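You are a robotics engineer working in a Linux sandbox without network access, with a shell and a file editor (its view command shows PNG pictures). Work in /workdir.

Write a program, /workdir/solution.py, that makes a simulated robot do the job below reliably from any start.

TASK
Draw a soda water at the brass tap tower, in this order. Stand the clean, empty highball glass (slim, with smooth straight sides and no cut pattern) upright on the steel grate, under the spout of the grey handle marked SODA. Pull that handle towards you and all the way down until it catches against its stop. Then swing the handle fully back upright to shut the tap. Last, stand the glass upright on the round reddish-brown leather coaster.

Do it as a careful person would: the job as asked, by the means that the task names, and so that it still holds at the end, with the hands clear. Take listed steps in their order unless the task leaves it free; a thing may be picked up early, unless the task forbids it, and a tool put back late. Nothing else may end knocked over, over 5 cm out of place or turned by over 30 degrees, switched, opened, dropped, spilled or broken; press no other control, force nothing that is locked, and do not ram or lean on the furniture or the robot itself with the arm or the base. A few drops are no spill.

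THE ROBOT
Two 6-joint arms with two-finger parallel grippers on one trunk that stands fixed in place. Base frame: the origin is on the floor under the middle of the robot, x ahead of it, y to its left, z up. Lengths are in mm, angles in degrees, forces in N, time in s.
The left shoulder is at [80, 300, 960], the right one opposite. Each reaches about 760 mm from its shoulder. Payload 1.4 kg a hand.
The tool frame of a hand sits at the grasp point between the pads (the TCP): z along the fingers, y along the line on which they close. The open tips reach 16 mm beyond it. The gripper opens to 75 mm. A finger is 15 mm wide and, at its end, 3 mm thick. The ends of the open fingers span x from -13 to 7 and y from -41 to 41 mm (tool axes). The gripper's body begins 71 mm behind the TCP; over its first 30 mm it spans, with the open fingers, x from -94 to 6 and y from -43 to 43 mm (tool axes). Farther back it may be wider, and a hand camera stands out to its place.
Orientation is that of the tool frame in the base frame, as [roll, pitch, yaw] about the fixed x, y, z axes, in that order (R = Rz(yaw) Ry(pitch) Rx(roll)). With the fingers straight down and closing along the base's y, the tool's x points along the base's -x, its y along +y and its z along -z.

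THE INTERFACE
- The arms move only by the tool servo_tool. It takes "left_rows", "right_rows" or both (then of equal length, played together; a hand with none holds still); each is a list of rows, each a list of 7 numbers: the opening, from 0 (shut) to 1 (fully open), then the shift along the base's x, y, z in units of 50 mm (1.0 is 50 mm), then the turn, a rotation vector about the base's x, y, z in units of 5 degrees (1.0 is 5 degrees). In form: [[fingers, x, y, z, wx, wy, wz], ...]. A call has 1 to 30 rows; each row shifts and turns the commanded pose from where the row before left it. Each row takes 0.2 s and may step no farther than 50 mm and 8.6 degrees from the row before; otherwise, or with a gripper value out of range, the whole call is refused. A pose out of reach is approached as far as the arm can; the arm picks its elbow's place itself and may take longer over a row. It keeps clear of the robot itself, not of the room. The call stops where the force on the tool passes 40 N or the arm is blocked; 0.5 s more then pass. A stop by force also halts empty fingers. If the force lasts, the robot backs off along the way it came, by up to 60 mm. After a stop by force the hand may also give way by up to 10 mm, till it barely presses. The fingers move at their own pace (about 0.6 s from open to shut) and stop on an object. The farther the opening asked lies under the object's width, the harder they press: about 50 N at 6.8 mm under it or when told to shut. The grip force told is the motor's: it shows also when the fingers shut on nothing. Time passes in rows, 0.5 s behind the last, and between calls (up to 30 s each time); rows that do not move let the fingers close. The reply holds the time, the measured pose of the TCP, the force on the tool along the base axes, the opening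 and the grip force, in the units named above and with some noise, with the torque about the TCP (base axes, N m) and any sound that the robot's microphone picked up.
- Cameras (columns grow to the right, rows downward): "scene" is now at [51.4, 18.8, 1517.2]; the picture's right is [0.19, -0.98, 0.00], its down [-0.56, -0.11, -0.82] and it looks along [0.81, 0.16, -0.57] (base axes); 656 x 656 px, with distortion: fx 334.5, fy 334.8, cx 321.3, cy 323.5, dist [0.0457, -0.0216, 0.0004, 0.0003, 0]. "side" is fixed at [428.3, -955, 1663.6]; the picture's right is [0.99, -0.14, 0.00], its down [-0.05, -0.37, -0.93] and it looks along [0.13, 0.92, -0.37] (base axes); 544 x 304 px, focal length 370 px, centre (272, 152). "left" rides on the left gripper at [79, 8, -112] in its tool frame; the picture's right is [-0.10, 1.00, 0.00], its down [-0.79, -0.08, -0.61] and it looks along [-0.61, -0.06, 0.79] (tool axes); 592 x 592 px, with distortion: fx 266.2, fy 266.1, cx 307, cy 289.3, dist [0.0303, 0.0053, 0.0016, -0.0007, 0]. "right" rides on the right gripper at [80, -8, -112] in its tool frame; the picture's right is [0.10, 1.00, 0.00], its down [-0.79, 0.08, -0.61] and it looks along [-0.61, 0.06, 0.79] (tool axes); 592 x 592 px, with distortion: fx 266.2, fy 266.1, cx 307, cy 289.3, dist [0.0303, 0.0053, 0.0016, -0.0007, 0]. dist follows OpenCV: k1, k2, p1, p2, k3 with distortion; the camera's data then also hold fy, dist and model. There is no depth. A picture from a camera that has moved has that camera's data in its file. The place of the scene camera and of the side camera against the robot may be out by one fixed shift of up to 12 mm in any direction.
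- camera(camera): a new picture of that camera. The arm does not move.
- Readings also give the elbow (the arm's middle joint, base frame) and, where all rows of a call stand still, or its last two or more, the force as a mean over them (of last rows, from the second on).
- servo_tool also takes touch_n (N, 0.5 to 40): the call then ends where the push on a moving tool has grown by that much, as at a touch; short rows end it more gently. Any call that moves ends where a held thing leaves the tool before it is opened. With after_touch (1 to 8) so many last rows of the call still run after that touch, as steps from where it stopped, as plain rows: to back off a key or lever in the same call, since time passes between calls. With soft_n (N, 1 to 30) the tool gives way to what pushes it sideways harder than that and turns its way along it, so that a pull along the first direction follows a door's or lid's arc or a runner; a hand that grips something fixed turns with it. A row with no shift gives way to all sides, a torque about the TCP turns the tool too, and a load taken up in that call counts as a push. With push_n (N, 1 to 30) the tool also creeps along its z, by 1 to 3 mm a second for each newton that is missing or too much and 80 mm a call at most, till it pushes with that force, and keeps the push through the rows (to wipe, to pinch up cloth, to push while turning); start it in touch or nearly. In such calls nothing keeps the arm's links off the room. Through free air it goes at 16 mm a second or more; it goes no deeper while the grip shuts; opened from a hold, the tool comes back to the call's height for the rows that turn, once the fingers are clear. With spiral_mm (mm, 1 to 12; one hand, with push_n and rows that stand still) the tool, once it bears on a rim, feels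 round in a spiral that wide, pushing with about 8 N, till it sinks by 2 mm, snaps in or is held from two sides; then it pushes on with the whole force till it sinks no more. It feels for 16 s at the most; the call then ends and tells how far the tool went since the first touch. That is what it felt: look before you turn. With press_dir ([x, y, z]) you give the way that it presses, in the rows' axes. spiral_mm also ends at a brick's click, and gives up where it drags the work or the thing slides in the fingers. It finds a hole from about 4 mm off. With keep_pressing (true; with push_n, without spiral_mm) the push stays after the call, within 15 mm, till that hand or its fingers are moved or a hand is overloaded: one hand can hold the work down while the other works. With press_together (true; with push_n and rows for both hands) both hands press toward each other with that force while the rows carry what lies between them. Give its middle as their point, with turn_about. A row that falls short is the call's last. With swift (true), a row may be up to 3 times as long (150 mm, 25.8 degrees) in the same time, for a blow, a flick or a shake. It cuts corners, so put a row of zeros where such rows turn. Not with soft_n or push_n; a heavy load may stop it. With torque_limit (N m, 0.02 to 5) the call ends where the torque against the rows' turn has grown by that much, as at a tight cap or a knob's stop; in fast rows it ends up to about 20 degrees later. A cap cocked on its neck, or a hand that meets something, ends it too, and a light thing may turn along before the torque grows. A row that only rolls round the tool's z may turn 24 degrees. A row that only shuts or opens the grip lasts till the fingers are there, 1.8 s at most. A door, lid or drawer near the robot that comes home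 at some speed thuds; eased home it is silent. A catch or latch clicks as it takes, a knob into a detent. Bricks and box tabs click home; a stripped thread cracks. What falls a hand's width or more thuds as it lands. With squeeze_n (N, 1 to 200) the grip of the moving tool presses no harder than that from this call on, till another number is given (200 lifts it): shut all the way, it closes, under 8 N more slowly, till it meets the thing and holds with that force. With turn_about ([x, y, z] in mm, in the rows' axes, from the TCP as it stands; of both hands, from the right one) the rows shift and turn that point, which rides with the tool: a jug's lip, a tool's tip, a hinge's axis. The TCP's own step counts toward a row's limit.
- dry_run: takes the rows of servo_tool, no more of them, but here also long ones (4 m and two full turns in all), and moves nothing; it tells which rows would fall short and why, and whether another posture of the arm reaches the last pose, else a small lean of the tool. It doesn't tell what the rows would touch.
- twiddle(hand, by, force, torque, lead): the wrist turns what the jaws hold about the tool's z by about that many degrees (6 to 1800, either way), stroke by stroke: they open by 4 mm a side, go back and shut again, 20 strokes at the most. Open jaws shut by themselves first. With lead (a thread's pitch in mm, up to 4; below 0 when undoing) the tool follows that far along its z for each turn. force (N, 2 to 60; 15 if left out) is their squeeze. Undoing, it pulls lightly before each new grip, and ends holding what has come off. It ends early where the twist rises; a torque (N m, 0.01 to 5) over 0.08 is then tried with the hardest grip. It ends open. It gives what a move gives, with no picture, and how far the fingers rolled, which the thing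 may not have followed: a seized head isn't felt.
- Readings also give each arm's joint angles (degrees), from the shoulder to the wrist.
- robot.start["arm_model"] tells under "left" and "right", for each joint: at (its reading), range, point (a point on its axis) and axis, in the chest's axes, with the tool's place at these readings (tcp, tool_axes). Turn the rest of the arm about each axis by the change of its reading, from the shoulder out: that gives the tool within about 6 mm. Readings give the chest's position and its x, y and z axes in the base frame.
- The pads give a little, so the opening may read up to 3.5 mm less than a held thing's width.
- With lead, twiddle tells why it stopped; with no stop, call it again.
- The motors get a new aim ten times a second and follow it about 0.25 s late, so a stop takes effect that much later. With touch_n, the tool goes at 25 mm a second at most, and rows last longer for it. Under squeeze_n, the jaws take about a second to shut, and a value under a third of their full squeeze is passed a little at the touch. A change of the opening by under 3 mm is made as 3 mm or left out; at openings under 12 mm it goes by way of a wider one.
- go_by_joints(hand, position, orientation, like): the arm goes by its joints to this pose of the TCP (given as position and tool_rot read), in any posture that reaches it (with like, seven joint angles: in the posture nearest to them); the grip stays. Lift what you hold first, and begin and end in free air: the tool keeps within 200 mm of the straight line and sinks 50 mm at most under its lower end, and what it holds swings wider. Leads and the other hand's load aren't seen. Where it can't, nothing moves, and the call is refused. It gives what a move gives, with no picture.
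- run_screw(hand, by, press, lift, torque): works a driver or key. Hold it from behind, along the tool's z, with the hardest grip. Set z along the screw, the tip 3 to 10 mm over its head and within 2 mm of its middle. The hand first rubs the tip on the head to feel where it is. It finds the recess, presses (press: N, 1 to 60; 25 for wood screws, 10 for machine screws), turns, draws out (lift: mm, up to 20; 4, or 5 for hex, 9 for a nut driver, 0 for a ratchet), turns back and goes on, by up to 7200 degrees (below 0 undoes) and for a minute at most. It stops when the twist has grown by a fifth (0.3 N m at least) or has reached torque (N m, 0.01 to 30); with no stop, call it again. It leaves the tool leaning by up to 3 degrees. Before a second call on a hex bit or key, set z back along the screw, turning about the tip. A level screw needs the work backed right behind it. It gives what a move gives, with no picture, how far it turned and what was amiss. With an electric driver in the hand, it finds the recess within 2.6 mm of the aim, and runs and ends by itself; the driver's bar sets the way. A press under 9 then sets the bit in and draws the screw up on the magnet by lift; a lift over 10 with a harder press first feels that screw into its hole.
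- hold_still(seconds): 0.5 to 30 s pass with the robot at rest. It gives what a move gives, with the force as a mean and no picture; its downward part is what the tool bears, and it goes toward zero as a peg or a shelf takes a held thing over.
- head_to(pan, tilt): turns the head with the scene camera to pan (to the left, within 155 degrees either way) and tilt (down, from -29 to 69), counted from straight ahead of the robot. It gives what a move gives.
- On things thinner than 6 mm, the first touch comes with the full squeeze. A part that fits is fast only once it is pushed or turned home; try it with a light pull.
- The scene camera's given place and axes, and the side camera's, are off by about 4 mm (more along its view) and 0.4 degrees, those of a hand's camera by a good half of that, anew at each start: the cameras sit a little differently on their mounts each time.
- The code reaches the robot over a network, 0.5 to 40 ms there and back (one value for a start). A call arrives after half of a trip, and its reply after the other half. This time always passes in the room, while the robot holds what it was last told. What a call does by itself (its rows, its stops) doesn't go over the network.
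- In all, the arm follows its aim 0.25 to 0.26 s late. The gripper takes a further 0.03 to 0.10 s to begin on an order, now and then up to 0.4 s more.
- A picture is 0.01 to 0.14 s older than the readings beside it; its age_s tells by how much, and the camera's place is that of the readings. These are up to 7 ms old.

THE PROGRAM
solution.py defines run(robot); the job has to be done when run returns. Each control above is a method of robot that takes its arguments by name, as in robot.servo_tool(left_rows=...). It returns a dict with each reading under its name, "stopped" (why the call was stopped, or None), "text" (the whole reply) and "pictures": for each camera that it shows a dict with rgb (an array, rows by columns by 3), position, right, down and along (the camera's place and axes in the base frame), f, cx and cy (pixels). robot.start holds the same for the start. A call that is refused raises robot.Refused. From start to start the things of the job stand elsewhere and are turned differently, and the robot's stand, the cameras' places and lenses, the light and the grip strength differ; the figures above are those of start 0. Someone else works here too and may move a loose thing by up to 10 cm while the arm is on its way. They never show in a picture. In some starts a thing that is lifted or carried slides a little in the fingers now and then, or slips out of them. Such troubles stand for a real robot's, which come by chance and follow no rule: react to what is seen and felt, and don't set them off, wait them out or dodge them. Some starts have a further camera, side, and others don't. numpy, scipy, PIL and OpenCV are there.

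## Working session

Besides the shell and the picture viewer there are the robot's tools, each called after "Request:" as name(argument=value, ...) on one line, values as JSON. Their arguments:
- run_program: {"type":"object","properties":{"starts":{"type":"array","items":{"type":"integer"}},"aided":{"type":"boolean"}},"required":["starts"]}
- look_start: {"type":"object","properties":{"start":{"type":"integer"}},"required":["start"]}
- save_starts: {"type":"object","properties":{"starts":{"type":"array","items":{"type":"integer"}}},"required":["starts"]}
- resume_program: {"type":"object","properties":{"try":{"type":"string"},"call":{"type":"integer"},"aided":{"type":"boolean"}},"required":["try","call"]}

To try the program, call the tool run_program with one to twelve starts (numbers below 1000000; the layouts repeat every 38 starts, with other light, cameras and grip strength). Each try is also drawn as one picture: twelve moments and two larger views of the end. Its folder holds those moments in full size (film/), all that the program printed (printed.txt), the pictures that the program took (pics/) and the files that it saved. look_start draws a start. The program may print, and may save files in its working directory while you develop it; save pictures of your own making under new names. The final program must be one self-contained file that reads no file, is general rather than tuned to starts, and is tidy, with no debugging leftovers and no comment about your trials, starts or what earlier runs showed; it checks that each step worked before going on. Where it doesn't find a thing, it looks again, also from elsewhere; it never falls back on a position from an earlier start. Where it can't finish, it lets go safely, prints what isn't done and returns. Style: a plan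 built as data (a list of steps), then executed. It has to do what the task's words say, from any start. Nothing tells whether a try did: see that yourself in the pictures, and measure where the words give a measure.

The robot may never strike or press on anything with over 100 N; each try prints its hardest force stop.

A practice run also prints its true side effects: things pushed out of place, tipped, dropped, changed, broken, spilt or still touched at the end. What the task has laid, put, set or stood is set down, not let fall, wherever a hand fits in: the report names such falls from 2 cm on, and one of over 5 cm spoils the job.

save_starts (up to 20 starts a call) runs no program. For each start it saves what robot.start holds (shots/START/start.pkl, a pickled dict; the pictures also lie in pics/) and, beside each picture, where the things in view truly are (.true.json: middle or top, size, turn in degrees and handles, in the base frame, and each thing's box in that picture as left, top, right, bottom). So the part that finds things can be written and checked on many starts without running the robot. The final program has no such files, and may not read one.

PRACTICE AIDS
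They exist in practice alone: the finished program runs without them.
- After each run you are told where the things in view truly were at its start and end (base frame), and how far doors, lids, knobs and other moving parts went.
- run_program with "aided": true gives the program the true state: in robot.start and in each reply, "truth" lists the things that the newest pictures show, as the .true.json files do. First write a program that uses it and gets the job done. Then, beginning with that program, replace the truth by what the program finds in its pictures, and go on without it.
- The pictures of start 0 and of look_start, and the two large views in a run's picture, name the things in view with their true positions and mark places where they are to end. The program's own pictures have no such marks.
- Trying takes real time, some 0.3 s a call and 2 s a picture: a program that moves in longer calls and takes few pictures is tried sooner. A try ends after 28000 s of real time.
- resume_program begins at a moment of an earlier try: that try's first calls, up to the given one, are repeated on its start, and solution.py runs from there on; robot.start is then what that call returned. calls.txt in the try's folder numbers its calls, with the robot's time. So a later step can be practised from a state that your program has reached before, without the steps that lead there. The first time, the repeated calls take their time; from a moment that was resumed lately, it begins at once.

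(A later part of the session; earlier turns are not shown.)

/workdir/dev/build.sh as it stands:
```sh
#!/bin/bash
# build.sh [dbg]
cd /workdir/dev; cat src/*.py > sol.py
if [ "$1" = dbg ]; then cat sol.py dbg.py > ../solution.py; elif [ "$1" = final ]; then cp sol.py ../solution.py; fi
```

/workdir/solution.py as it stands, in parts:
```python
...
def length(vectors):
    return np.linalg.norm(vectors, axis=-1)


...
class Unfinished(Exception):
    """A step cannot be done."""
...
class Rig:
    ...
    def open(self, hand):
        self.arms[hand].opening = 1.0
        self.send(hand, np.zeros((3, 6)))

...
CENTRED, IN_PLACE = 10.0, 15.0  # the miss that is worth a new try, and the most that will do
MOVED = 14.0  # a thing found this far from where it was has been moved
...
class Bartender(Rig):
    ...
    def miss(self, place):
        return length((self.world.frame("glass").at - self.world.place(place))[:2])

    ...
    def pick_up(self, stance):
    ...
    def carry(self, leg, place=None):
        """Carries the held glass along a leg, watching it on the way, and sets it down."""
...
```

```bash
cd /workdir; python3 - <<'E'
import sys; sys.path.insert(0,'/workdir/dev'); from ed import sub
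sub('8','''                if leg.cost < np.inf:
                    self.pick_up(leg.start)
                    self.carry(leg, place if length(leg.end.foot - goal) < MOVED else None)
                elif self.miss(place) < IN_PLACE:
                    return
                else:
                    raise Unfinished(f"no way to carry the glass to the {place}")
''','''                if self.miss(place) < IN_PLACE and leg.cost > EASY_LEG:
                    return
                if leg.cost == np.inf:
                    raise Unfinished(f"no way to carry the glass to the {place}")
                self.pick_up(leg.start)
                self.carry(leg, place if length(leg.end.foot - goal) < MOVED else None)
''')
sub('8','''CENTRED, IN_PLACE = 10.0, 15.0  # the miss that is worth a new try, and the most that will do
''','''CENTRED, IN_PLACE = 10.0, 15.0  # the miss that is worth an easy new try, and the most that will do
EASY_LEG = 2.1  # the cost up to which a carry is easy: a low grip, with room and reach to spare
''')
E
cd dev; ./build.sh final; cp ../solution.py final_v3.py; diff final_v2.py final_v3.py; python3 -c "import ast;ast.parse(open('/workdir/solution.py').read())"
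```

```text
1058c1058,1059
< CENTRED, IN_PLACE = 10.0, 15.0  # the miss that is worth a new try, and the most that will do
---
> CENTRED, IN_PLACE = 10.0, 15.0  # the miss that is worth an easy new try, and the most that will do
> EASY_LEG = 2.1  # the cost up to which a carry is easy: a low grip, with room and reach to spare
1146,1149c1147
<                 if leg.cost < np.inf:
<                     self.pick_up(leg.start)
<                     self.carry(leg, place if length(leg.end.foot - goal) < MOVED else None)
<                 elif self.miss(place) < IN_PLACE:
---
>                 if self.miss(place) < IN_PLACE and leg.cost > EASY_LEG:
1151c1149
<                 else:
---
>                 if leg.cost == np.inf:
1152a1151,1152
>                 self.pick_up(leg.start)
>                 self.carry(leg, place if length(leg.end.foot - goal) < MOVED else None)
```

Request:
run_program(starts=[3000,3001,3002,3003,3004,3005,3006,3007,3008,3009,3010,3011])

```text
start 3000: the program ran to its end; ended at 193 s after 153 calls; force stops 0; side effects: none; picture: runs/033_start3000/film.png
truly, at the start (base frame, mm): highball glass middle [444.0, -9.0, 1023.0], turned 68.0 degrees; soda tap stand top [510.0, 120.0, 962.0], turned -90.0 degrees; soda tap middle [580.0, 120.0, 1324.0], turned to 0.0 degrees (shut 0.0, open 40.0); coaster middle [710.0, -78.0, 952.0], turned -123.0 degrees; glass washer power switch middle [345.0, -550.0, 854.0], turned to 36.0 degrees (shut 0.0, open 36.0); rinser star middle [460.0, 580.0, 975.0], slid to -0.0 (shut 0.0, open 8.0); napkin bundle middle [518.0, -637.0, 1040.0], turned 70.0 degrees; soda bottle middle [170.0, 570.0, 900.0], turned 90.0 degrees; water glass middle [550.0, -649.0, 1003.0], turned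 90.0 degrees; tonic tap middle [580.0, 250.0, 1324.0], turned to 0.0 degrees (shut 0.0, open 40.0); pale ale tap middle [580.0, 380.0, 1324.0], turned to 0.0 degrees (shut 0.0, open 40.0); used shot glass middle [634.0, -394.0, 980.0], turned 127.0 degrees; used rocks glass middle [646.0, -461.0, 994.0], turned 114.0 degrees; whisky bottle middle [490.0, -804.0, 1077.0], turned 78.0 degrees
truly, at the end (base frame, mm): highball glass middle [705.0, -78.0, 1026.0], turned 61.0 degrees; soda tap stand top [510.0, 120.0, 962.0], turned -90.0 degrees; soda tap middle [580.0, 120.0, 1324.0], turned to -0.0 degrees (shut 0.0, open 40.0); coaster middle [710.0, -78.0, 952.0], turned -124.0 degrees; tonic tap middle [580.0, 250.0, 1324.0], turned to 0.0 degrees (shut 0.0, open 40.0); pale ale tap middle [580.0, 380.0, 1324.0], turned to 0.0 degrees (shut 0.0, open 40.0); rinser star middle [460.0, 580.0, 975.0], slid to -0.0 (shut 0.0, open 8.0); used shot glass middle [634.0, -394.0, 980.0], turned 127.0 degrees; napkin bundle middle [518.0, -637.0, 1040.0], turned 70.0 degrees; soda bottle middle [170.0, 570.0, 900.0], turned 90.0 degrees; used rocks glass middle [646.0, -461.0, 994.0], turned 114.0 degrees
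truly, parts that move: soda tap turns from 0 (shut) to 40 (open) degrees: 0 at the start, 0 to 40 on the way, -0 at the end; glass washer power switch turns from 0 (shut) to 36 (open) degrees: 36 at the start, 36 to 36 on the way, 36 at the end; rinser star slides from 0 (shut) to 8 (open) mm: -0 at the start, -0 to -0 on the way, -0 at the end; tonic tap turns from 0 (shut) to 40 (open) degrees: 0 at the start, 0 to 0 on the way, 0 at the end; pale ale tap turns from 0 (shut) to 40 (open) degrees: 0 at the start, 0 to 0 on the way, 0 at the end
The soda water stands on the coaster.

start 3001: the program ran to its end; ended at 190 s after 155 calls; force stops 0; side effects: none; picture: runs/033_start3001/film.png
truly, at the start (base frame, mm): highball glass middle [493.0, -74.0, 1023.0], turned -169.0 degrees; soda tap stand top [560.0, 170.0, 962.0], turned -90.0 degrees; soda tap middle [630.0, 170.0, 1324.0], turned to 0.0 degrees (shut 0.0, open 40.0); coaster middle [736.0, -44.0, 952.0], turned 161.0 degrees; glass washer power switch middle [395.0, -500.0, 854.0], turned to 36.0 degrees (shut 0.0, open 36.0); napkin bundle middle [568.0, -587.0, 1040.0], turned 70.0 degrees; soda bottle middle [220.0, 620.0, 900.0], turned 90.0 degrees; water glass middle [600.0, -599.0, 1003.0], turned 90.0 degrees; rinser star middle [510.0, 630.0, 975.0], slid to -0.0 (shut 0.0, open 8.0); whisky bottle middle [540.0, -754.0, 1077.0], turned 78.0 degrees; tonic tap middle [630.0, 300.0, 1324.0], turned to 0.0 degrees (shut 0.0, open 40.0); glass washer wash key middle [404.0, -830.0, 855.0], slid to -0.0 (shut 0.0, open 3.0)
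truly, at the end (base frame, mm): highball glass middle [733.0, -44.0, 1026.0], turned 172.0 degrees; soda tap stand top [560.0, 170.0, 962.0], turned -90.0 degrees; soda tap middle [630.0, 170.0, 1324.0], turned to 0.0 degrees (shut 0.0, open 40.0); coaster middle [736.0, -44.0, 952.0], turned 161.0 degrees; tonic tap middle [630.0, 300.0, 1324.0], turned to 0.0 degrees (shut 0.0, open 40.0); pale ale tap middle [630.0, 430.0, 1324.0], turned to 0.0 degrees (shut 0.0, open 40.0); glass washer power switch middle [395.0, -500.0, 854.0], turned to 36.0 degrees (shut 0.0, open 36.0); napkin bundle middle [568.0, -587.0, 1040.0], turned 70.0 degrees; used shot glass middle [684.0, -344.0, 980.0], turned 127.0 degrees; rinser star middle [510.0, 630.0, 975.0], slid to -0.0 (shut 0.0, open 8.0); soda bottle middle [220.0, 620.0, 900.0], turned 90.0 degrees
truly, parts that move: soda tap turns from 0 (shut) to 40 (open) degrees: 0 at the start, 0 to 40 on the way, 0 at the end; glass washer power switch turns from 0 (shut) to 36 (open) degrees: 36 at the start, 36 to 36 on the way, 36 at the end; rinser star slides from 0 (shut) to 8 (open) mm: -0 at the start, -0 to -0 on the way, -0 at the end; tonic tap turns from 0 (shut) to 40 (open) degrees: 0 at the start, 0 to 0 on the way, 0 at the end; glass washer wash key slides from 0 (shut) to 3 (open) mm: -0 at the start, -0 to -0 on the way, -0 at the end; pale ale tap turns from 0 (shut) to 40 (open) degrees: 0 at the start, 0 to 0 on the way, 0 at the end
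The soda water stands on the coaster.

start 3002: the program ran to its end; ended at 249 s after 205 calls; force stops 0; side effects: none; picture: runs/033_start3002/film.png
truly, at the start (base frame, mm): highball glass middle [694.0, 139.0, 1023.0], turned -174.0 degrees; soda tap stand top [560.0, 270.0, 962.0], turned -90.0 degrees; soda tap middle [630.0, 270.0, 1324.0], turned to 0.0 degrees (shut 0.0, open 40.0); coaster middle [708.0, -89.0, 952.0], turned -118.0 degrees; glass washer power switch middle [395.0, -400.0, 854.0], turned to 36.0 degrees (shut 0.0, open 36.0); napkin bundle middle [568.0, -487.0, 1040.0], turned 70.0 degrees; whisky bottle middle [540.0, -654.0, 1077.0], turned 78.0 degrees; glass washer wash key middle [404.0, -730.0, 855.0], slid to -0.0 (shut 0.0, open 3.0); water glass middle [600.0, -499.0, 1003.0], turned 90.0 degrees; tab marker middle [445.0, -798.0, 970.0], turned 90.0 degrees; glass washer drain key middle [404.0, -810.0, 855.0], slid to -0.0 (shut 0.0, open 3.0); whisky bottle middle [547.0, -755.0, 1076.0], turned 80.0 degrees; tonic tap middle [630.0, 400.0, 1324.0], turned to 0.0 degrees (shut 0.0, open 40.0)
truly, at the end (base frame, mm): highball glass middle [704.0, -89.0, 1026.0], turned 134.0 degrees; soda tap stand top [560.0, 270.0, 962.0], turned -90.0 degrees; soda tap middle [630.0, 270.0, 1324.0], turned to -0.0 degrees (shut 0.0, open 40.0); coaster middle [708.0, -89.0, 952.0], turned -118.0 degrees; napkin bundle middle [568.0, -487.0, 1040.0], turned 70.0 degrees; glass washer power switch middle [395.0, -400.0, 854.0], turned to 36.0 degrees (shut 0.0, open 36.0); tonic tap middle [630.0, 400.0, 1324.0], turned to 0.0 degrees (shut 0.0, open 40.0); water glass middle [600.0, -499.0, 1003.0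], turned 90.0 degrees; pale ale tap middle [630.0, 530.0, 1324.0], turned to 0.0 degrees (shut 0.0, open 40.0); used shot glass middle [684.0, -244.0, 980.0], turned 127.0 degrees; used rocks glass middle [696.0, -311.0, 994.0], turned 114.0 degrees
truly, parts that move: soda tap turns from 0 (shut) to 40 (open) degrees: 0 at the start, 0 to 40 on the way, -0 at the end; glass washer power switch turns from 0 (shut) to 36 (open) degrees: 36 at the start, 36 to 36 on the way, 36 at the end; glass washer wash key slides from 0 (shut) to 3 (open) mm: -0 at the start, -0 to -0 on the way, -0 at the end; glass washer drain key slides from 0 (shut) to 3 (open) mm: -0 at the start, -0 to -0 on the way, -0 at the end; tonic tap turns from 0 (shut) to 40 (open) degrees: 0 at the start, 0 to 0 on the way, 0 at the end; pale ale tap turns from 0 (shut) to 40 (open) degrees: 0 at the start, 0 to 0 on the way, 0 at the end
The soda water stands on the coaster.

start 3003: the program ran to its end; ended at 200 s after 164 calls; force stops 0; side effects: none; picture: runs/033_start3003/film.png
truly, at the start (base frame, mm): highball glass middle [523.0, -56.0, 1023.0], turned 114.0 degrees; soda tap stand top [560.0, 170.0, 962.0], turned -90.0 degrees; soda tap middle [630.0, 170.0, 1324.0], turned to 0.0 degrees (shut 0.0, open 40.0); coaster middle [696.0, -107.0, 952.0], turned 117.0 degrees; glass washer power switch middle [395.0, -500.0, 854.0], turned to 36.0 degrees (shut 0.0, open 36.0); napkin bundle middle [568.0, -587.0, 1040.0], turned 70.0 degrees; soda bottle middle [220.0, 620.0, 900.0], turned 90.0 degrees; water glass middle [600.0, -599.0, 1003.0], turned 90.0 degrees; rinser star middle [510.0, 630.0, 975.0], slid to -0.0 (shut 0.0, open 8.0);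 whisky bottle middle [540.0, -754.0, 1077.0], turned 78.0 degrees; tonic tap middle [630.0, 300.0, 1324.0], turned to 0.0 degrees (shut 0.0, open 40.0); glass washer wash key middle [404.0, -830.0, 855.0], slid to -0.0 (shut 0.0, open 3.0)
truly, at the end (base frame, mm): highball glass middle [694.0, -106.0, 1026.0], turned 110.0 degrees; soda tap stand top [560.0, 170.0, 962.0], turned -90.0 degrees; soda tap middle [630.0, 170.0, 1324.0], turned to -0.0 degrees (shut 0.0, open 40.0); coaster middle [696.0, -107.0, 952.0], turned 117.0 degrees; tonic tap middle [630.0, 300.0, 1324.0], turned to 0.0 degrees (shut 0.0, open 40.0); pale ale tap middle [630.0, 430.0, 1324.0], turned to 0.0 degrees (shut 0.0, open 40.0); glass washer power switch middle [395.0, -500.0, 854.0], turned to 36.0 degrees (shut 0.0, open 36.0); napkin bundle middle [568.0, -587.0, 1040.0], turned 70.0 degrees; used shot glass middle [684.0, -344.0, 980.0], turned 127.0 degrees; rinser star middle [510.0, 630.0, 975.0], slid to -0.0 (shut 0.0, open 8.0); soda bottle middle [220.0, 620.0, 900.0], turned 90.0 degrees
truly, parts that move: soda tap turns from 0 (shut) to 40 (open) degrees: 0 at the start, 0 to 40 on the way, -0 at the end; glass washer power switch turns from 0 (shut) to 36 (open) degrees: 36 at the start, 36 to 36 on the way, 36 at the end; rinser star slides from 0 (shut) to 8 (open) mm: -0 at the start, -0 to -0 on the way, -0 at the end; tonic tap turns from 0 (shut) to 40 (open) degrees: 0 at the start, 0 to 0 on the way, 0 at the end; glass washer wash key slides from 0 (shut) to 3 (open) mm: -0 at the start, -0 to -0 on the way, -0 at the end; pale ale tap turns from 0 (shut) to 40 (open) degrees: 0 at the start, 0 to 0 on the way, 0 at the end
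The soda water stands on the coaster.

start 3004: the program ran to its end; ended at 193 s after 160 calls; force stops 0; side effects: none; picture: runs/033_start3004/film.png
truly, at the start (base frame, mm): highball glass middle [511.0, -19.0, 1023.0], turned 174.0 degrees; soda tap stand top [560.0, 170.0, 962.0], turned -90.0 degrees; soda tap middle [630.0, 170.0, 1324.0], turned to 0.0 degrees (shut 0.0, open 40.0); coaster middle [592.0, -142.0, 952.0], turned 147.0 degrees; glass washer power switch middle [395.0, -500.0, 854.0], turned to 36.0 degrees (shut 0.0, open 36.0); napkin bundle middle [568.0, -587.0, 1040.0], turned 70.0 degrees; soda bottle middle [220.0, 620.0, 900.0], turned 90.0 degrees; water glass middle [600.0, -599.0, 1003.0], turned 90.0 degrees; rinser star middle [510.0, 630.0, 975.0], slid to -0.0 (shut 0.0, open 8.0); whisky bottle middle [540.0, -754.0, 1077.0], turned 78.0 degrees; tonic tap middle [630.0, 300.0, 1324.0], turned to 0.0 degrees (shut 0.0, open 40.0); glass washer wash key middle [404.0, -830.0, 855.0], slid to -0.0 (shut 0.0, open 3.0)
truly, at the end (base frame, mm): highball glass middle [594.0, -139.0, 1026.0], turned 167.0 degrees; soda tap stand top [560.0, 170.0, 962.0], turned -90.0 degrees; soda tap middle [630.0, 170.0, 1324.0], turned to 0.0 degrees (shut 0.0, open 40.0); coaster middle [592.0, -142.0, 952.0], turned 147.0 degrees; tonic tap middle [630.0, 300.0, 1324.0], turned to 0.0 degrees (shut 0.0, open 40.0); pale ale tap middle [630.0, 430.0, 1324.0], turned to 0.0 degrees (shut 0.0, open 40.0); glass washer power switch middle [395.0, -500.0, 854.0], turned to 36.0 degrees (shut 0.0, open 36.0); napkin bundle middle [568.0, -587.0, 1040.0], turned 70.0 degrees; used shot glass middle [684.0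, -344.0, 980.0], turned 127.0 degrees; rinser star middle [510.0, 630.0, 975.0], slid to -0.0 (shut 0.0, open 8.0); soda bottle middle [220.0, 620.0, 900.0], turned 90.0 degrees
truly, parts that move: soda tap turns from 0 (shut) to 40 (open) degrees: 0 at the start, 0 to 40 on the way, 0 at the end; glass washer power switch turns from 0 (shut) to 36 (open) degrees: 36 at the start, 36 to 36 on the way, 36 at the end; rinser star slides from 0 (shut) to 8 (open) mm: -0 at the start, -0 to -0 on the way, -0 at the end; tonic tap turns from 0 (shut) to 40 (open) degrees: 0 at the start, 0 to 0 on the way, 0 at the end; glass washer wash key slides from 0 (shut) to 3 (open) mm: -0 at the start, -0 to -0 on the way, -0 at the end; pale ale tap turns from 0 (shut) to 40 (open) degrees: 0 at the start, 0 to 0 on the way, 0 at the end
The soda water stands on the coaster.

start 3005: the program ran to its end; ended at 197 s after 163 calls; force stops 0; side effects: none; picture: runs/033_start3005/film.png
truly, at the start (base frame, mm): highball glass middle [480.0, -50.0, 1023.0], turned -133.0 degrees; soda tap stand top [560.0, 170.0, 962.0], turned -90.0 degrees; soda tap middle [630.0, 170.0, 1324.0], turned to 0.0 degrees (shut 0.0, open 40.0); coaster middle [670.0, -205.0, 952.0], turned -138.0 degrees; glass washer power switch middle [395.0, -500.0, 854.0], turned to 36.0 degrees (shut 0.0, open 36.0); napkin bundle middle [568.0, -587.0, 1040.0], turned 70.0 degrees; soda bottle middle [220.0, 620.0, 900.0], turned 90.0 degrees; rinser star middle [510.0, 630.0, 975.0], slid to -0.0 (shut 0.0, open 8.0); water glass middle [600.0, -599.0, 1003.0], turned 90.0 degrees; whisky bottle middle [540.0, -754.0, 1077.0], turned 78.0 degrees; tonic tap middle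 [630.0, 300.0, 1324.0], turned to 0.0 degrees (shut 0.0, open 40.0); glass washer wash key middle [404.0, -830.0, 855.0], slid to -0.0 (shut 0.0, open 3.0)
truly, at the end (base frame, mm): highball glass middle [671.0, -203.0, 1026.0], turned -145.0 degrees; soda tap stand top [560.0, 170.0, 962.0], turned -90.0 degrees; soda tap middle [630.0, 170.0, 1324.0], turned to 0.0 degrees (shut 0.0, open 40.0); coaster middle [670.0, -205.0, 952.0], turned -138.0 degrees; tonic tap middle [630.0, 300.0, 1324.0], turned to 0.0 degrees (shut 0.0, open 40.0); pale ale tap middle [630.0, 430.0, 1324.0], turned to 0.0 degrees (shut 0.0, open 40.0); glass washer power switch middle [395.0, -500.0, 854.0], turned to 36.0 degrees (shut 0.0, open 36.0); napkin bundle middle [568.0, -587.0, 1040.0], turned 70.0 degrees; rinser star middle [510.0, 630.0, 975.0], slid to -0.0 (shut 0.0, open 8.0); used shot glass middle [684.0, -344.0, 980.0], turned 127.0 degrees; soda bottle middle [220.0, 620.0, 900.0], turned 90.0 degrees
truly, parts that move: soda tap turns from 0 (shut) to 40 (open) degrees: 0 at the start, 0 to 40 on the way, 0 at the end; glass washer power switch turns from 0 (shut) to 36 (open) degrees: 36 at the start, 36 to 36 on the way, 36 at the end; rinser star slides from 0 (shut) to 8 (open) mm: -0 at the start, -0 to -0 on the way, -0 at the end; tonic tap turns from 0 (shut) to 40 (open) degrees: 0 at the start, 0 to 0 on the way, 0 at the end; glass washer wash key slides from 0 (shut) to 3 (open) mm: -0 at the start, -0 to -0 on the way, -0 at the end; pale ale tap turns from 0 (shut) to 40 (open) degrees: 0 at the start, 0 to 0 on the way, 0 at the end
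The soda water stands on the coaster.

start 3006: the program ran to its end; ended at 210 s after 172 calls; force stops 0; side effects: none; picture: runs/033_start3006/film.png
truly, at the start (base frame, mm): highball glass middle [718.0, 35.0, 1023.0], turned 62.0 degrees; soda tap stand top [560.0, 170.0, 962.0], turned -90.0 degrees; soda tap middle [630.0, 170.0, 1324.0], turned to 0.0 degrees (shut 0.0, open 40.0); coaster middle [668.0, -223.0, 952.0], turned 5.0 degrees; glass washer power switch middle [395.0, -500.0, 854.0], turned to 36.0 degrees (shut 0.0, open 36.0); napkin bundle middle [568.0, -587.0, 1040.0], turned 70.0 degrees; soda bottle middle [220.0, 620.0, 900.0], turned 90.0 degrees; water glass middle [600.0, -599.0, 1003.0], turned 90.0 degrees; rinser star middle [510.0, 630.0, 975.0], slid to -0.0 (shut 0.0, open 8.0); whisky bottle middle [540.0, -754.0, 1077.0], turned 78.0 degrees; tonic tap middle [630.0, 300.0, 1324.0], turned to 0.0 degrees (shut 0.0, open 40.0); glass washer wash key middle [404.0, -830.0, 855.0], slid to -0.0 (shut 0.0, open 3.0)
truly, at the end (base frame, mm): highball glass middle [671.0, -219.0, 1026.0], turned 2.0 degrees; soda tap stand top [560.0, 170.0, 962.0], turned -90.0 degrees; soda tap middle [630.0, 170.0, 1324.0], turned to -0.0 degrees (shut 0.0, open 40.0); coaster middle [668.0, -223.0, 952.0], turned 5.0 degrees; tonic tap middle [630.0, 300.0, 1324.0], turned to 0.0 degrees (shut 0.0, open 40.0); pale ale tap middle [630.0, 430.0, 1324.0], turned to 0.0 degrees (shut 0.0, open 40.0); glass washer power switch middle [395.0, -500.0, 854.0], turned to 36.0 degrees (shut 0.0, open 36.0); napkin bundle middle [568.0, -587.0, 1040.0], turned 70.0 degrees; used shot glass middle [684.0, -344.0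, 980.0], turned 127.0 degrees; rinser star middle [510.0, 630.0, 975.0], slid to -0.0 (shut 0.0, open 8.0); soda bottle middle [220.0, 620.0, 900.0], turned 90.0 degrees
truly, parts that move: soda tap turns from 0 (shut) to 40 (open) degrees: 0 at the start, 0 to 40 on the way, -0 at the end; glass washer power switch turns from 0 (shut) to 36 (open) degrees: 36 at the start, 36 to 36 on the way, 36 at the end; rinser star slides from 0 (shut) to 8 (open) mm: -0 at the start, -0 to -0 on the way, -0 at the end; tonic tap turns from 0 (shut) to 40 (open) degrees: 0 at the start, 0 to 0 on the way, 0 at the end; glass washer wash key slides from 0 (shut) to 3 (open) mm: -0 at the start, -0 to -0 on the way, -0 at the end; pale ale tap turns from 0 (shut) to 40 (open) degrees: 0 at the start, 0 to 0 on the way, 0 at the end
The soda water stands on the coaster.

start 3007: the program ran to its end; ended at 204 s after 166 calls; force stops 0; side effects: none; picture: runs/033_start3007/film.png
truly, at the start (base frame, mm): highball glass middle [674.0, 69.0, 1023.0], turned -74.0 degrees; soda tap stand top [560.0, 170.0, 962.0], turned -90.0 degrees; soda tap middle [630.0, 170.0, 1324.0], turned to 0.0 degrees (shut 0.0, open 40.0); coaster middle [684.0, -118.0, 952.0], turned 85.0 degrees; glass washer power switch middle [395.0, -500.0, 854.0], turned to 36.0 degrees (shut 0.0, open 36.0); napkin bundle middle [568.0, -587.0, 1040.0], turned 70.0 degrees; soda bottle middle [220.0, 620.0, 900.0], turned 90.0 degrees; water glass middle [600.0, -599.0, 1003.0], turned 90.0 degrees; rinser star middle [510.0, 630.0, 975.0], slid to -0.0 (shut 0.0, open 8.0); whisky bottle middle [540.0, -754.0, 1077.0], turned 78.0 degrees; tonic tap middle [630.0, 300.0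, 1324.0], turned to 0.0 degrees (shut 0.0, open 40.0); glass washer wash key middle [404.0, -830.0, 855.0], slid to -0.0 (shut 0.0, open 3.0)
truly, at the end (base frame, mm): highball glass middle [684.0, -116.0, 1026.0], turned -131.0 degrees; soda tap stand top [560.0, 170.0, 962.0], turned -90.0 degrees; soda tap middle [630.0, 170.0, 1324.0], turned to 0.2 degrees (shut 0.0, open 40.0); coaster middle [684.0, -118.0, 952.0], turned 85.0 degrees; tonic tap middle [630.0, 300.0, 1324.0], turned to 0.0 degrees (shut 0.0, open 40.0); pale ale tap middle [630.0, 430.0, 1324.0], turned to 0.0 degrees (shut 0.0, open 40.0); glass washer power switch middle [395.0, -500.0, 854.0], turned to 36.0 degrees (shut 0.0, open 36.0); napkin bundle middle [568.0, -587.0, 1040.0], turned 70.0 degrees; used shot glass middle [684.0, -344.0, 980.0], turned 127.0 degrees; soda bottle middle [220.0, 620.0, 900.0], turned 90.0 degrees
truly, parts that move: soda tap turns from 0 (shut) to 40 (open) degrees: 0 at the start, 0 to 40 on the way, 0.2 at the end; glass washer power switch turns from 0 (shut) to 36 (open) degrees: 36 at the start, 36 to 36 on the way, 36 at the end; rinser star slides from 0 (shut) to 8 (open) mm: -0 at the start, -0 to -0 on the way, -0 at the end; tonic tap turns from 0 (shut) to 40 (open) degrees: 0 at the start, 0 to 0 on the way, 0 at the end; glass washer wash key slides from 0 (shut) to 3 (open) mm: -0 at the start, -0 to -0 on the way, -0 at the end; pale ale tap turns from 0 (shut) to 40 (open) degrees: 0 at the start, 0 to 0 on the way, 0 at the end
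The soda water stands on the coaster.

start 3008: the program ran to its end; ended at 242 s after 190 calls; force stops 0; side effects: none; picture: runs/033_start3008/film.png
truly, at the start (base frame, mm): highball glass middle [499.0, -155.0, 1023.0], turned 9.0 degrees; soda tap stand top [510.0, 120.0, 962.0], turned -90.0 degrees; soda tap middle [580.0, 120.0, 1324.0], turned to 0.0 degrees (shut 0.0, open 40.0); coaster middle [713.0, -149.0, 952.0], turned 55.0 degrees; glass washer power switch middle [345.0, -550.0, 854.0], turned to 36.0 degrees (shut 0.0, open 36.0); rinser star middle [460.0, 580.0, 975.0], slid to -0.0 (shut 0.0, open 8.0); napkin bundle middle [518.0, -637.0, 1040.0], turned 70.0 degrees; soda bottle middle [170.0, 570.0, 900.0], turned 90.0 degrees; water glass middle [550.0, -649.0, 1003.0], turned 90.0 degrees; tonic tap middle [580.0, 250.0, 1324.0], turned to 0.0 degrees (shut 0.0, open 40.0); pale ale tap middle [580.0, 380.0, 1324.0], turned to 0.0 degrees (shut 0.0, open 40.0); used shot glass middle [634.0, -394.0, 980.0], turned 127.0 degrees; used rocks glass middle [646.0, -461.0, 994.0], turned 114.0 degrees; whisky bottle middle [490.0, -804.0, 1077.0], turned 78.0 degrees
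truly, at the end (base frame, mm): highball glass middle [708.0, -150.0, 1026.0], turned 9.0 degrees; soda tap stand top [510.0, 120.0, 962.0], turned -90.0 degrees; soda tap middle [580.0, 120.0, 1324.0], turned to 0.0 degrees (shut 0.0, open 40.0); coaster middle [713.0, -149.0, 952.0], turned 55.0 degrees; tonic tap middle [580.0, 250.0, 1324.0], turned to 0.0 degrees (shut 0.0, open 40.0); pale ale tap middle [580.0, 380.0, 1324.0], turned to 0.0 degrees (shut 0.0, open 40.0); rinser star middle [460.0, 580.0, 975.0], slid to -0.0 (shut 0.0, open 8.0); used shot glass middle [634.0, -394.0, 980.0], turned 127.0 degrees; glass washer power switch middle [345.0, -550.0, 854.0], turned to 36.0 degrees (shut 0.0, open 36.0); napkin bundle middle [518.0, -637.0, 1040.0], turned 70.0 degrees; soda bottle middle [170.0, 570.0, 900.0], turned 90.0 degrees; used rocks glass middle [646.0, -461.0, 994.0], turned 114.0 degrees
truly, parts that move: soda tap turns from 0 (shut) to 40 (open) degrees: 0 at the start, 0 to 40 on the way, 0 at the end; glass washer power switch turns from 0 (shut) to 36 (open) degrees: 36 at the start, 36 to 36 on the way, 36 at the end; rinser star slides from 0 (shut) to 8 (open) mm: -0 at the start, -0 to -0 on the way, -0 at the end; tonic tap turns from 0 (shut) to 40 (open) degrees: 0 at the start, 0 to 0 on the way, 0 at the end; pale ale tap turns from 0 (shut) to 40 (open) degrees: 0 at the start, 0 to 0 on the way, 0 at the end
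Trying again: the glass has slid in the fingers.
The soda water stands on the coaster.

start 3009: the program ran to its end; ended at 231 s after 177 calls; force stops 0; side effects: none; picture: runs/033_start3009/film.png
truly, at the start (base frame, mm): highball glass middle [655.0, -11.0, 1023.0], turned -105.0 degrees; soda tap stand top [560.0, 120.0, 962.0], turned -90.0 degrees; soda tap middle [630.0, 120.0, 1324.0], turned to 0.0 degrees (shut 0.0, open 40.0); coaster middle [671.0, -190.0, 952.0], turned 168.0 degrees; glass washer power switch middle [395.0, -550.0, 854.0], turned to 36.0 degrees (shut 0.0, open 36.0); soda bottle middle [220.0, 570.0, 900.0], turned 90.0 degrees; rinser star middle [510.0, 580.0, 975.0], slid to -0.0 (shut 0.0, open 8.0); napkin bundle middle [568.0, -637.0, 1040.0], turned 70.0 degrees; water glass middle [600.0, -649.0, 1003.0], turned 90.0 degrees; tonic tap middle [630.0, 250.0, 1324.0], turned to 0.0 degrees (shut 0.0, open 40.0); pale ale tap middle [630.0, 380.0, 1324.0], turned to 0.0 degrees (shut 0.0, open 40.0)
truly, at the end (base frame, mm): highball glass middle [671.0, -188.0, 1026.0], turned -131.0 degrees; soda tap stand top [560.0, 120.0, 962.0], turned -90.0 degrees; soda tap middle [630.0, 120.0, 1324.0], turned to -0.0 degrees (shut 0.0, open 40.0); coaster middle [671.0, -190.0, 952.0], turned 168.0 degrees; tonic tap middle [630.0, 250.0, 1324.0], turned to 0.0 degrees (shut 0.0, open 40.0); pale ale tap middle [630.0, 380.0, 1324.0], turned to 0.0 degrees (shut 0.0, open 40.0); rinser star middle [510.0, 580.0, 975.0], slid to -0.0 (shut 0.0, open 8.0); glass washer power switch middle [395.0, -550.0, 854.0], turned to 36.0 degrees (shut 0.0, open 36.0); soda bottle middle [220.0, 570.0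, 900.0], turned 90.0 degrees; napkin bundle middle [568.0, -637.0, 1040.0], turned 70.0 degrees; used shot glass middle [684.0, -394.0, 980.0], turned 127.0 degrees
truly, parts that move: soda tap turns from 0 (shut) to 40 (open) degrees: 0 at the start, 0 to 40 on the way, -0 at the end; glass washer power switch turns from 0 (shut) to 36 (open) degrees: 36 at the start, 36 to 36 on the way, 36 at the end; rinser star slides from 0 (shut) to 8 (open) mm: -0 at the start, -0 to -0 on the way, -0 at the end; tonic tap turns from 0 (shut) to 40 (open) degrees: 0 at the start, 0 to 0 on the way, 0 at the end; pale ale tap turns from 0 (shut) to 40 (open) degrees: 0 at the start, 0 to 0 on the way, 0 at the end
Trying again: the glass has slid in the fingers.
The soda water stands on the coaster.

start 3010: the program ran to its end; ended at 268 s after 198 calls; force stops 0; side effects: none; picture: runs/033_start3010/film.png
truly, at the start (base frame, mm): highball glass middle [515.0, -34.0, 1023.0], turned 176.0 degrees; soda tap stand top [510.0, 120.0, 962.0], turned -90.0 degrees; soda tap middle [580.0, 120.0, 1324.0], turned to 0.0 degrees (shut 0.0, open 40.0); coaster middle [615.0, -152.0, 952.0], turned -67.0 degrees; glass washer power switch middle [345.0, -550.0, 854.0], turned to 36.0 degrees (shut 0.0, open 36.0); rinser star middle [460.0, 580.0, 975.0], slid to -0.0 (shut 0.0, open 8.0); napkin bundle middle [518.0, -637.0, 1040.0], turned 70.0 degrees; soda bottle middle [170.0, 570.0, 900.0], turned 90.0 degrees; water glass middle [550.0, -649.0, 1003.0], turned 90.0 degrees; tonic tap middle [580.0, 250.0, 1324.0], turned to 0.0 degrees (shut 0.0, open 40.0); pale ale tap middle [580.0, 380.0, 1324.0], turned to 0.0 degrees (shut 0.0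, open 40.0); used shot glass middle [634.0, -394.0, 980.0], turned 127.0 degrees; used rocks glass middle [646.0, -461.0, 994.0], turned 114.0 degrees; whisky bottle middle [490.0, -804.0, 1077.0], turned 78.0 degrees
truly, at the end (base frame, mm): highball glass middle [617.0, -152.0, 1026.0], turned 160.0 degrees; soda tap stand top [510.0, 120.0, 962.0], turned -90.0 degrees; soda tap middle [580.0, 120.0, 1324.0], turned to -0.0 degrees (shut 0.0, open 40.0); coaster middle [615.0, -152.0, 952.0], turned -67.0 degrees; tonic tap middle [580.0, 250.0, 1324.0], turned to 0.0 degrees (shut 0.0, open 40.0); pale ale tap middle [580.0, 380.0, 1324.0], turned to 0.0 degrees (shut 0.0, open 40.0); used shot glass middle [634.0, -394.0, 980.0], turned 127.0 degrees; glass washer power switch middle [345.0, -550.0, 854.0], turned to 36.0 degrees (shut 0.0, open 36.0); napkin bundle middle [518.0, -637.0, 1040.0], turned 70.0 degrees; soda bottle middle [170.0, 570.0, 900.0], turned 90.0 degrees; used rocks glass middle [646.0, -461.0, 994.0], turned 114.0 degrees
truly, parts that move: soda tap turns from 0 (shut) to 40 (open) degrees: 0 at the start, 0 to 40 on the way, -0 at the end; glass washer power switch turns from 0 (shut) to 36 (open) degrees: 36 at the start, 36 to 36 on the way, 36 at the end; rinser star slides from 0 (shut) to 8 (open) mm: -0 at the start, -0 to -0 on the way, -0 at the end; tonic tap turns from 0 (shut) to 40 (open) degrees: 0 at the start, 0 to 0 on the way, 0 at the end; pale ale tap turns from 0 (shut) to 40 (open) degrees: 0 at the start, 0 to 0 on the way, 0 at the end
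Trying again: the glass has slid in the fingers.
Trying again: the glass has slid in the fingers.
The soda water stands on the coaster.

start 3011: the program ran to its end; ended at 225 s after 170 calls; force stops 0; side effects: none; picture: runs/033_start3011/film.png
truly, at the start (base frame, mm): highball glass middle [486.0, -63.0, 1023.0], turned 92.0 degrees; soda tap stand top [510.0, 120.0, 962.0], turned -90.0 degrees; soda tap middle [580.0, 120.0, 1324.0], turned to 0.0 degrees (shut 0.0, open 40.0); coaster middle [645.0, -78.0, 952.0], turned -45.0 degrees; glass washer power switch middle [345.0, -550.0, 854.0], turned to 36.0 degrees (shut 0.0, open 36.0); rinser star middle [460.0, 580.0, 975.0], slid to -0.0 (shut 0.0, open 8.0); napkin bundle middle [518.0, -637.0, 1040.0], turned 70.0 degrees; soda bottle middle [170.0, 570.0, 900.0], turned 90.0 degrees; water glass middle [550.0, -649.0, 1003.0], turned 90.0 degrees; tonic tap middle [580.0, 250.0, 1324.0], turned to 0.0 degrees (shut 0.0, open 40.0); used shot glass middle [634.0, -394.0, 980.0], turned 127.0 degrees; pale ale tap middle [580.0, 380.0, 1324.0], turned to 0.0 degrees (shut 0.0, open 40.0); used rocks glass middle [646.0, -461.0, 994.0], turned 114.0 degrees; whisky bottle middle [490.0, -804.0, 1077.0], turned 78.0 degrees
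truly, at the end (base frame, mm): highball glass middle [648.0, -74.0, 1026.0], turned 82.0 degrees; soda tap stand top [510.0, 120.0, 962.0], turned -90.0 degrees; soda tap middle [580.0, 120.0, 1324.0], turned to 0.0 degrees (shut 0.0, open 40.0); coaster middle [645.0, -78.0, 952.0], turned -45.0 degrees; tonic tap middle [580.0, 250.0, 1324.0], turned to 0.0 degrees (shut 0.0, open 40.0); pale ale tap middle [580.0, 380.0, 1324.0], turned to 0.0 degrees (shut 0.0, open 40.0); rinser star middle [460.0, 580.0, 975.0], slid to -0.0 (shut 0.0, open 8.0); used shot glass middle [634.0, -394.0, 980.0], turned 127.0 degrees; glass washer power switch middle [345.0, -550.0, 854.0], turned to 36.0 degrees (shut 0.0, open 36.0); napkin bundle middle [518.0, -637.0, 1040.0], turned 70.0 degrees; used rocks glass middle [646.0, -461.0, 994.0], turned 114.0 degrees; soda bottle middle [170.0, 570.0, 900.0], turned 90.0 degrees
truly, parts that move: soda tap turns from 0 (shut) to 40 (open) degrees: 0 at the start, 0 to 40 on the way, 0 at the end; glass washer power switch turns from 0 (shut) to 36 (open) degrees: 36 at the start, 36 to 36 on the way, 36 at the end; rinser star slides from 0 (shut) to 8 (open) mm: -0 at the start, -0 to -0 on the way, -0 at the end; tonic tap turns from 0 (shut) to 40 (open) degrees: 0 at the start, 0 to 0 on the way, 0 at the end; pale ale tap turns from 0 (shut) to 40 (open) degrees: 0 at the start, 0 to 0 on the way, 0 at the end
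Trying again: the glass has slid in the fingers.
The soda water stands on the coaster.
```

View /workdir/runs/033_start3010/film.png

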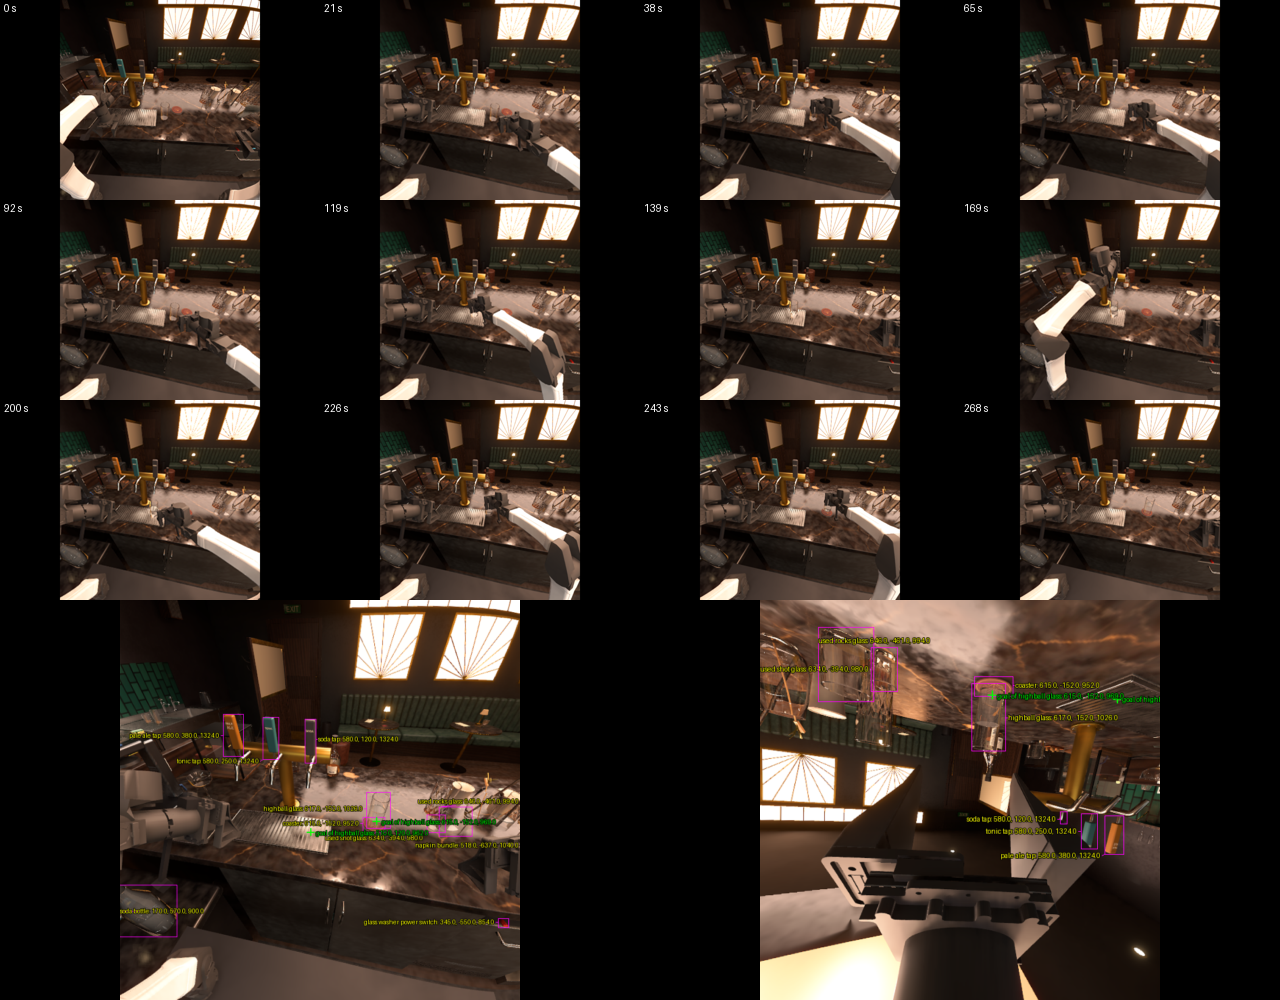

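```bash
cd /workdir; ls runs/033_start3010/pics | head -150 | tr '\n' ' '; grep -n hold_still runs/033_*/calls.txt
```

```text
000_left.json 000_left.png 000_right.json 000_right.png 000_scene.json 000_scene.png 000_side.json 000_side.png 001_left.json 001_left.png 003_right.json 003_right.png 007_scene.json 007_scene.png 008_left.json 008_left.png 009_right.json 009_right.png 010_scene.json 010_scene.png 011_left.json 011_left.png 012_right.json 012_right.png 016_right.json 016_right.png 020_right.json 020_right.png 024_right.json 024_right.png 029_right.json 029_right.png 031_right.json 031_right.png 039_scene.json 039_scene.png 040_left.json 040_left.png 041_right.json 041_right.png 045_right.json 045_right.png 048_right.json 048_right.png 052_right.json 052_right.png 058_right.json 058_right.png 064_scene.json 064_scene.png 065_left.json 065_left.png 066_right.json 066_right.png 070_right.json 070_right.png 073_right.json 073_right.png 077_right.json 077_right.png 082_right.json 082_right.png 085_right.json 085_right.png 087_right.json 087_right.png 089_right.json 089_right.png 091_right.json 091_right.png 094_right.json 094_right.png 096_right.json 096_right.png 098_right.json 098_right.png 100_right.json 100_right.png 103_right.json 103_right.png 113_right.json 113_right.png 117_scene.json 117_scene.png 118_left.json 118_left.png 119_right.json 119_right.png 123_left.json 123_left.png 125_left.json 125_left.png 130_scene.json 130_scene.png 131_right.json 131_right.png 145_left.json 145_left.png 146_right.json 146_right.png 147_scene.json 147_scene.png 152_scene.json 152_scene.png 153_left.json 153_left.png 154_right.json 154_right.png 158_right.json 158_right.png 163_right.json 163_right.png 166_right.json 166_right.png 171_right.json 171_right.png 172_scene.json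 172_scene.png 174_right.json 174_right.png 176_right.json 176_right.png 178_right.json 178_right.png 179_scene.json 179_scene.png 181_right.json 181_right.png 183_right.json 183_right.png 185_right.json 185_right.png 186_scene.json 186_scene.png 188_right.json 188_right.png 190_right.json 190_right.png 192_right.json 192_right.png 193_scene.json 193_scene.png 195_right.json 195_right.png 197_right.json 197_right.png 199_right.json 199_right.png 200_scene.json 200_scene.png runs/033_start3000/calls.txt:72:72 94.7 s hold_still
runs/033_start3001/calls.txt:80:80 98.7 s hold_still
runs/033_start3002/calls.txt:82:82 98.6 s hold_still
runs/033_start3003/calls.txt:81:81 100.4 s hold_still
runs/033_start3004/calls.txt:77:77 96.0 s hold_still
runs/033_start3005/calls.txt:76:76 95.2 s hold_still
runs/033_start3006/calls.txt:85:85 104.4 s hold_still
runs/033_start3007/calls.txt:84:84 105.5 s hold_still
runs/033_start3008/calls.txt:107:107 142.9 s hold_still
runs/033_start3009/calls.txt:74:74 97.8 s hold_still
runs/033_start3010/calls.txt:117:117 167.1 s hold_still
runs/033_start3011/calls.txt:97:97 133.7 s hold_still
```

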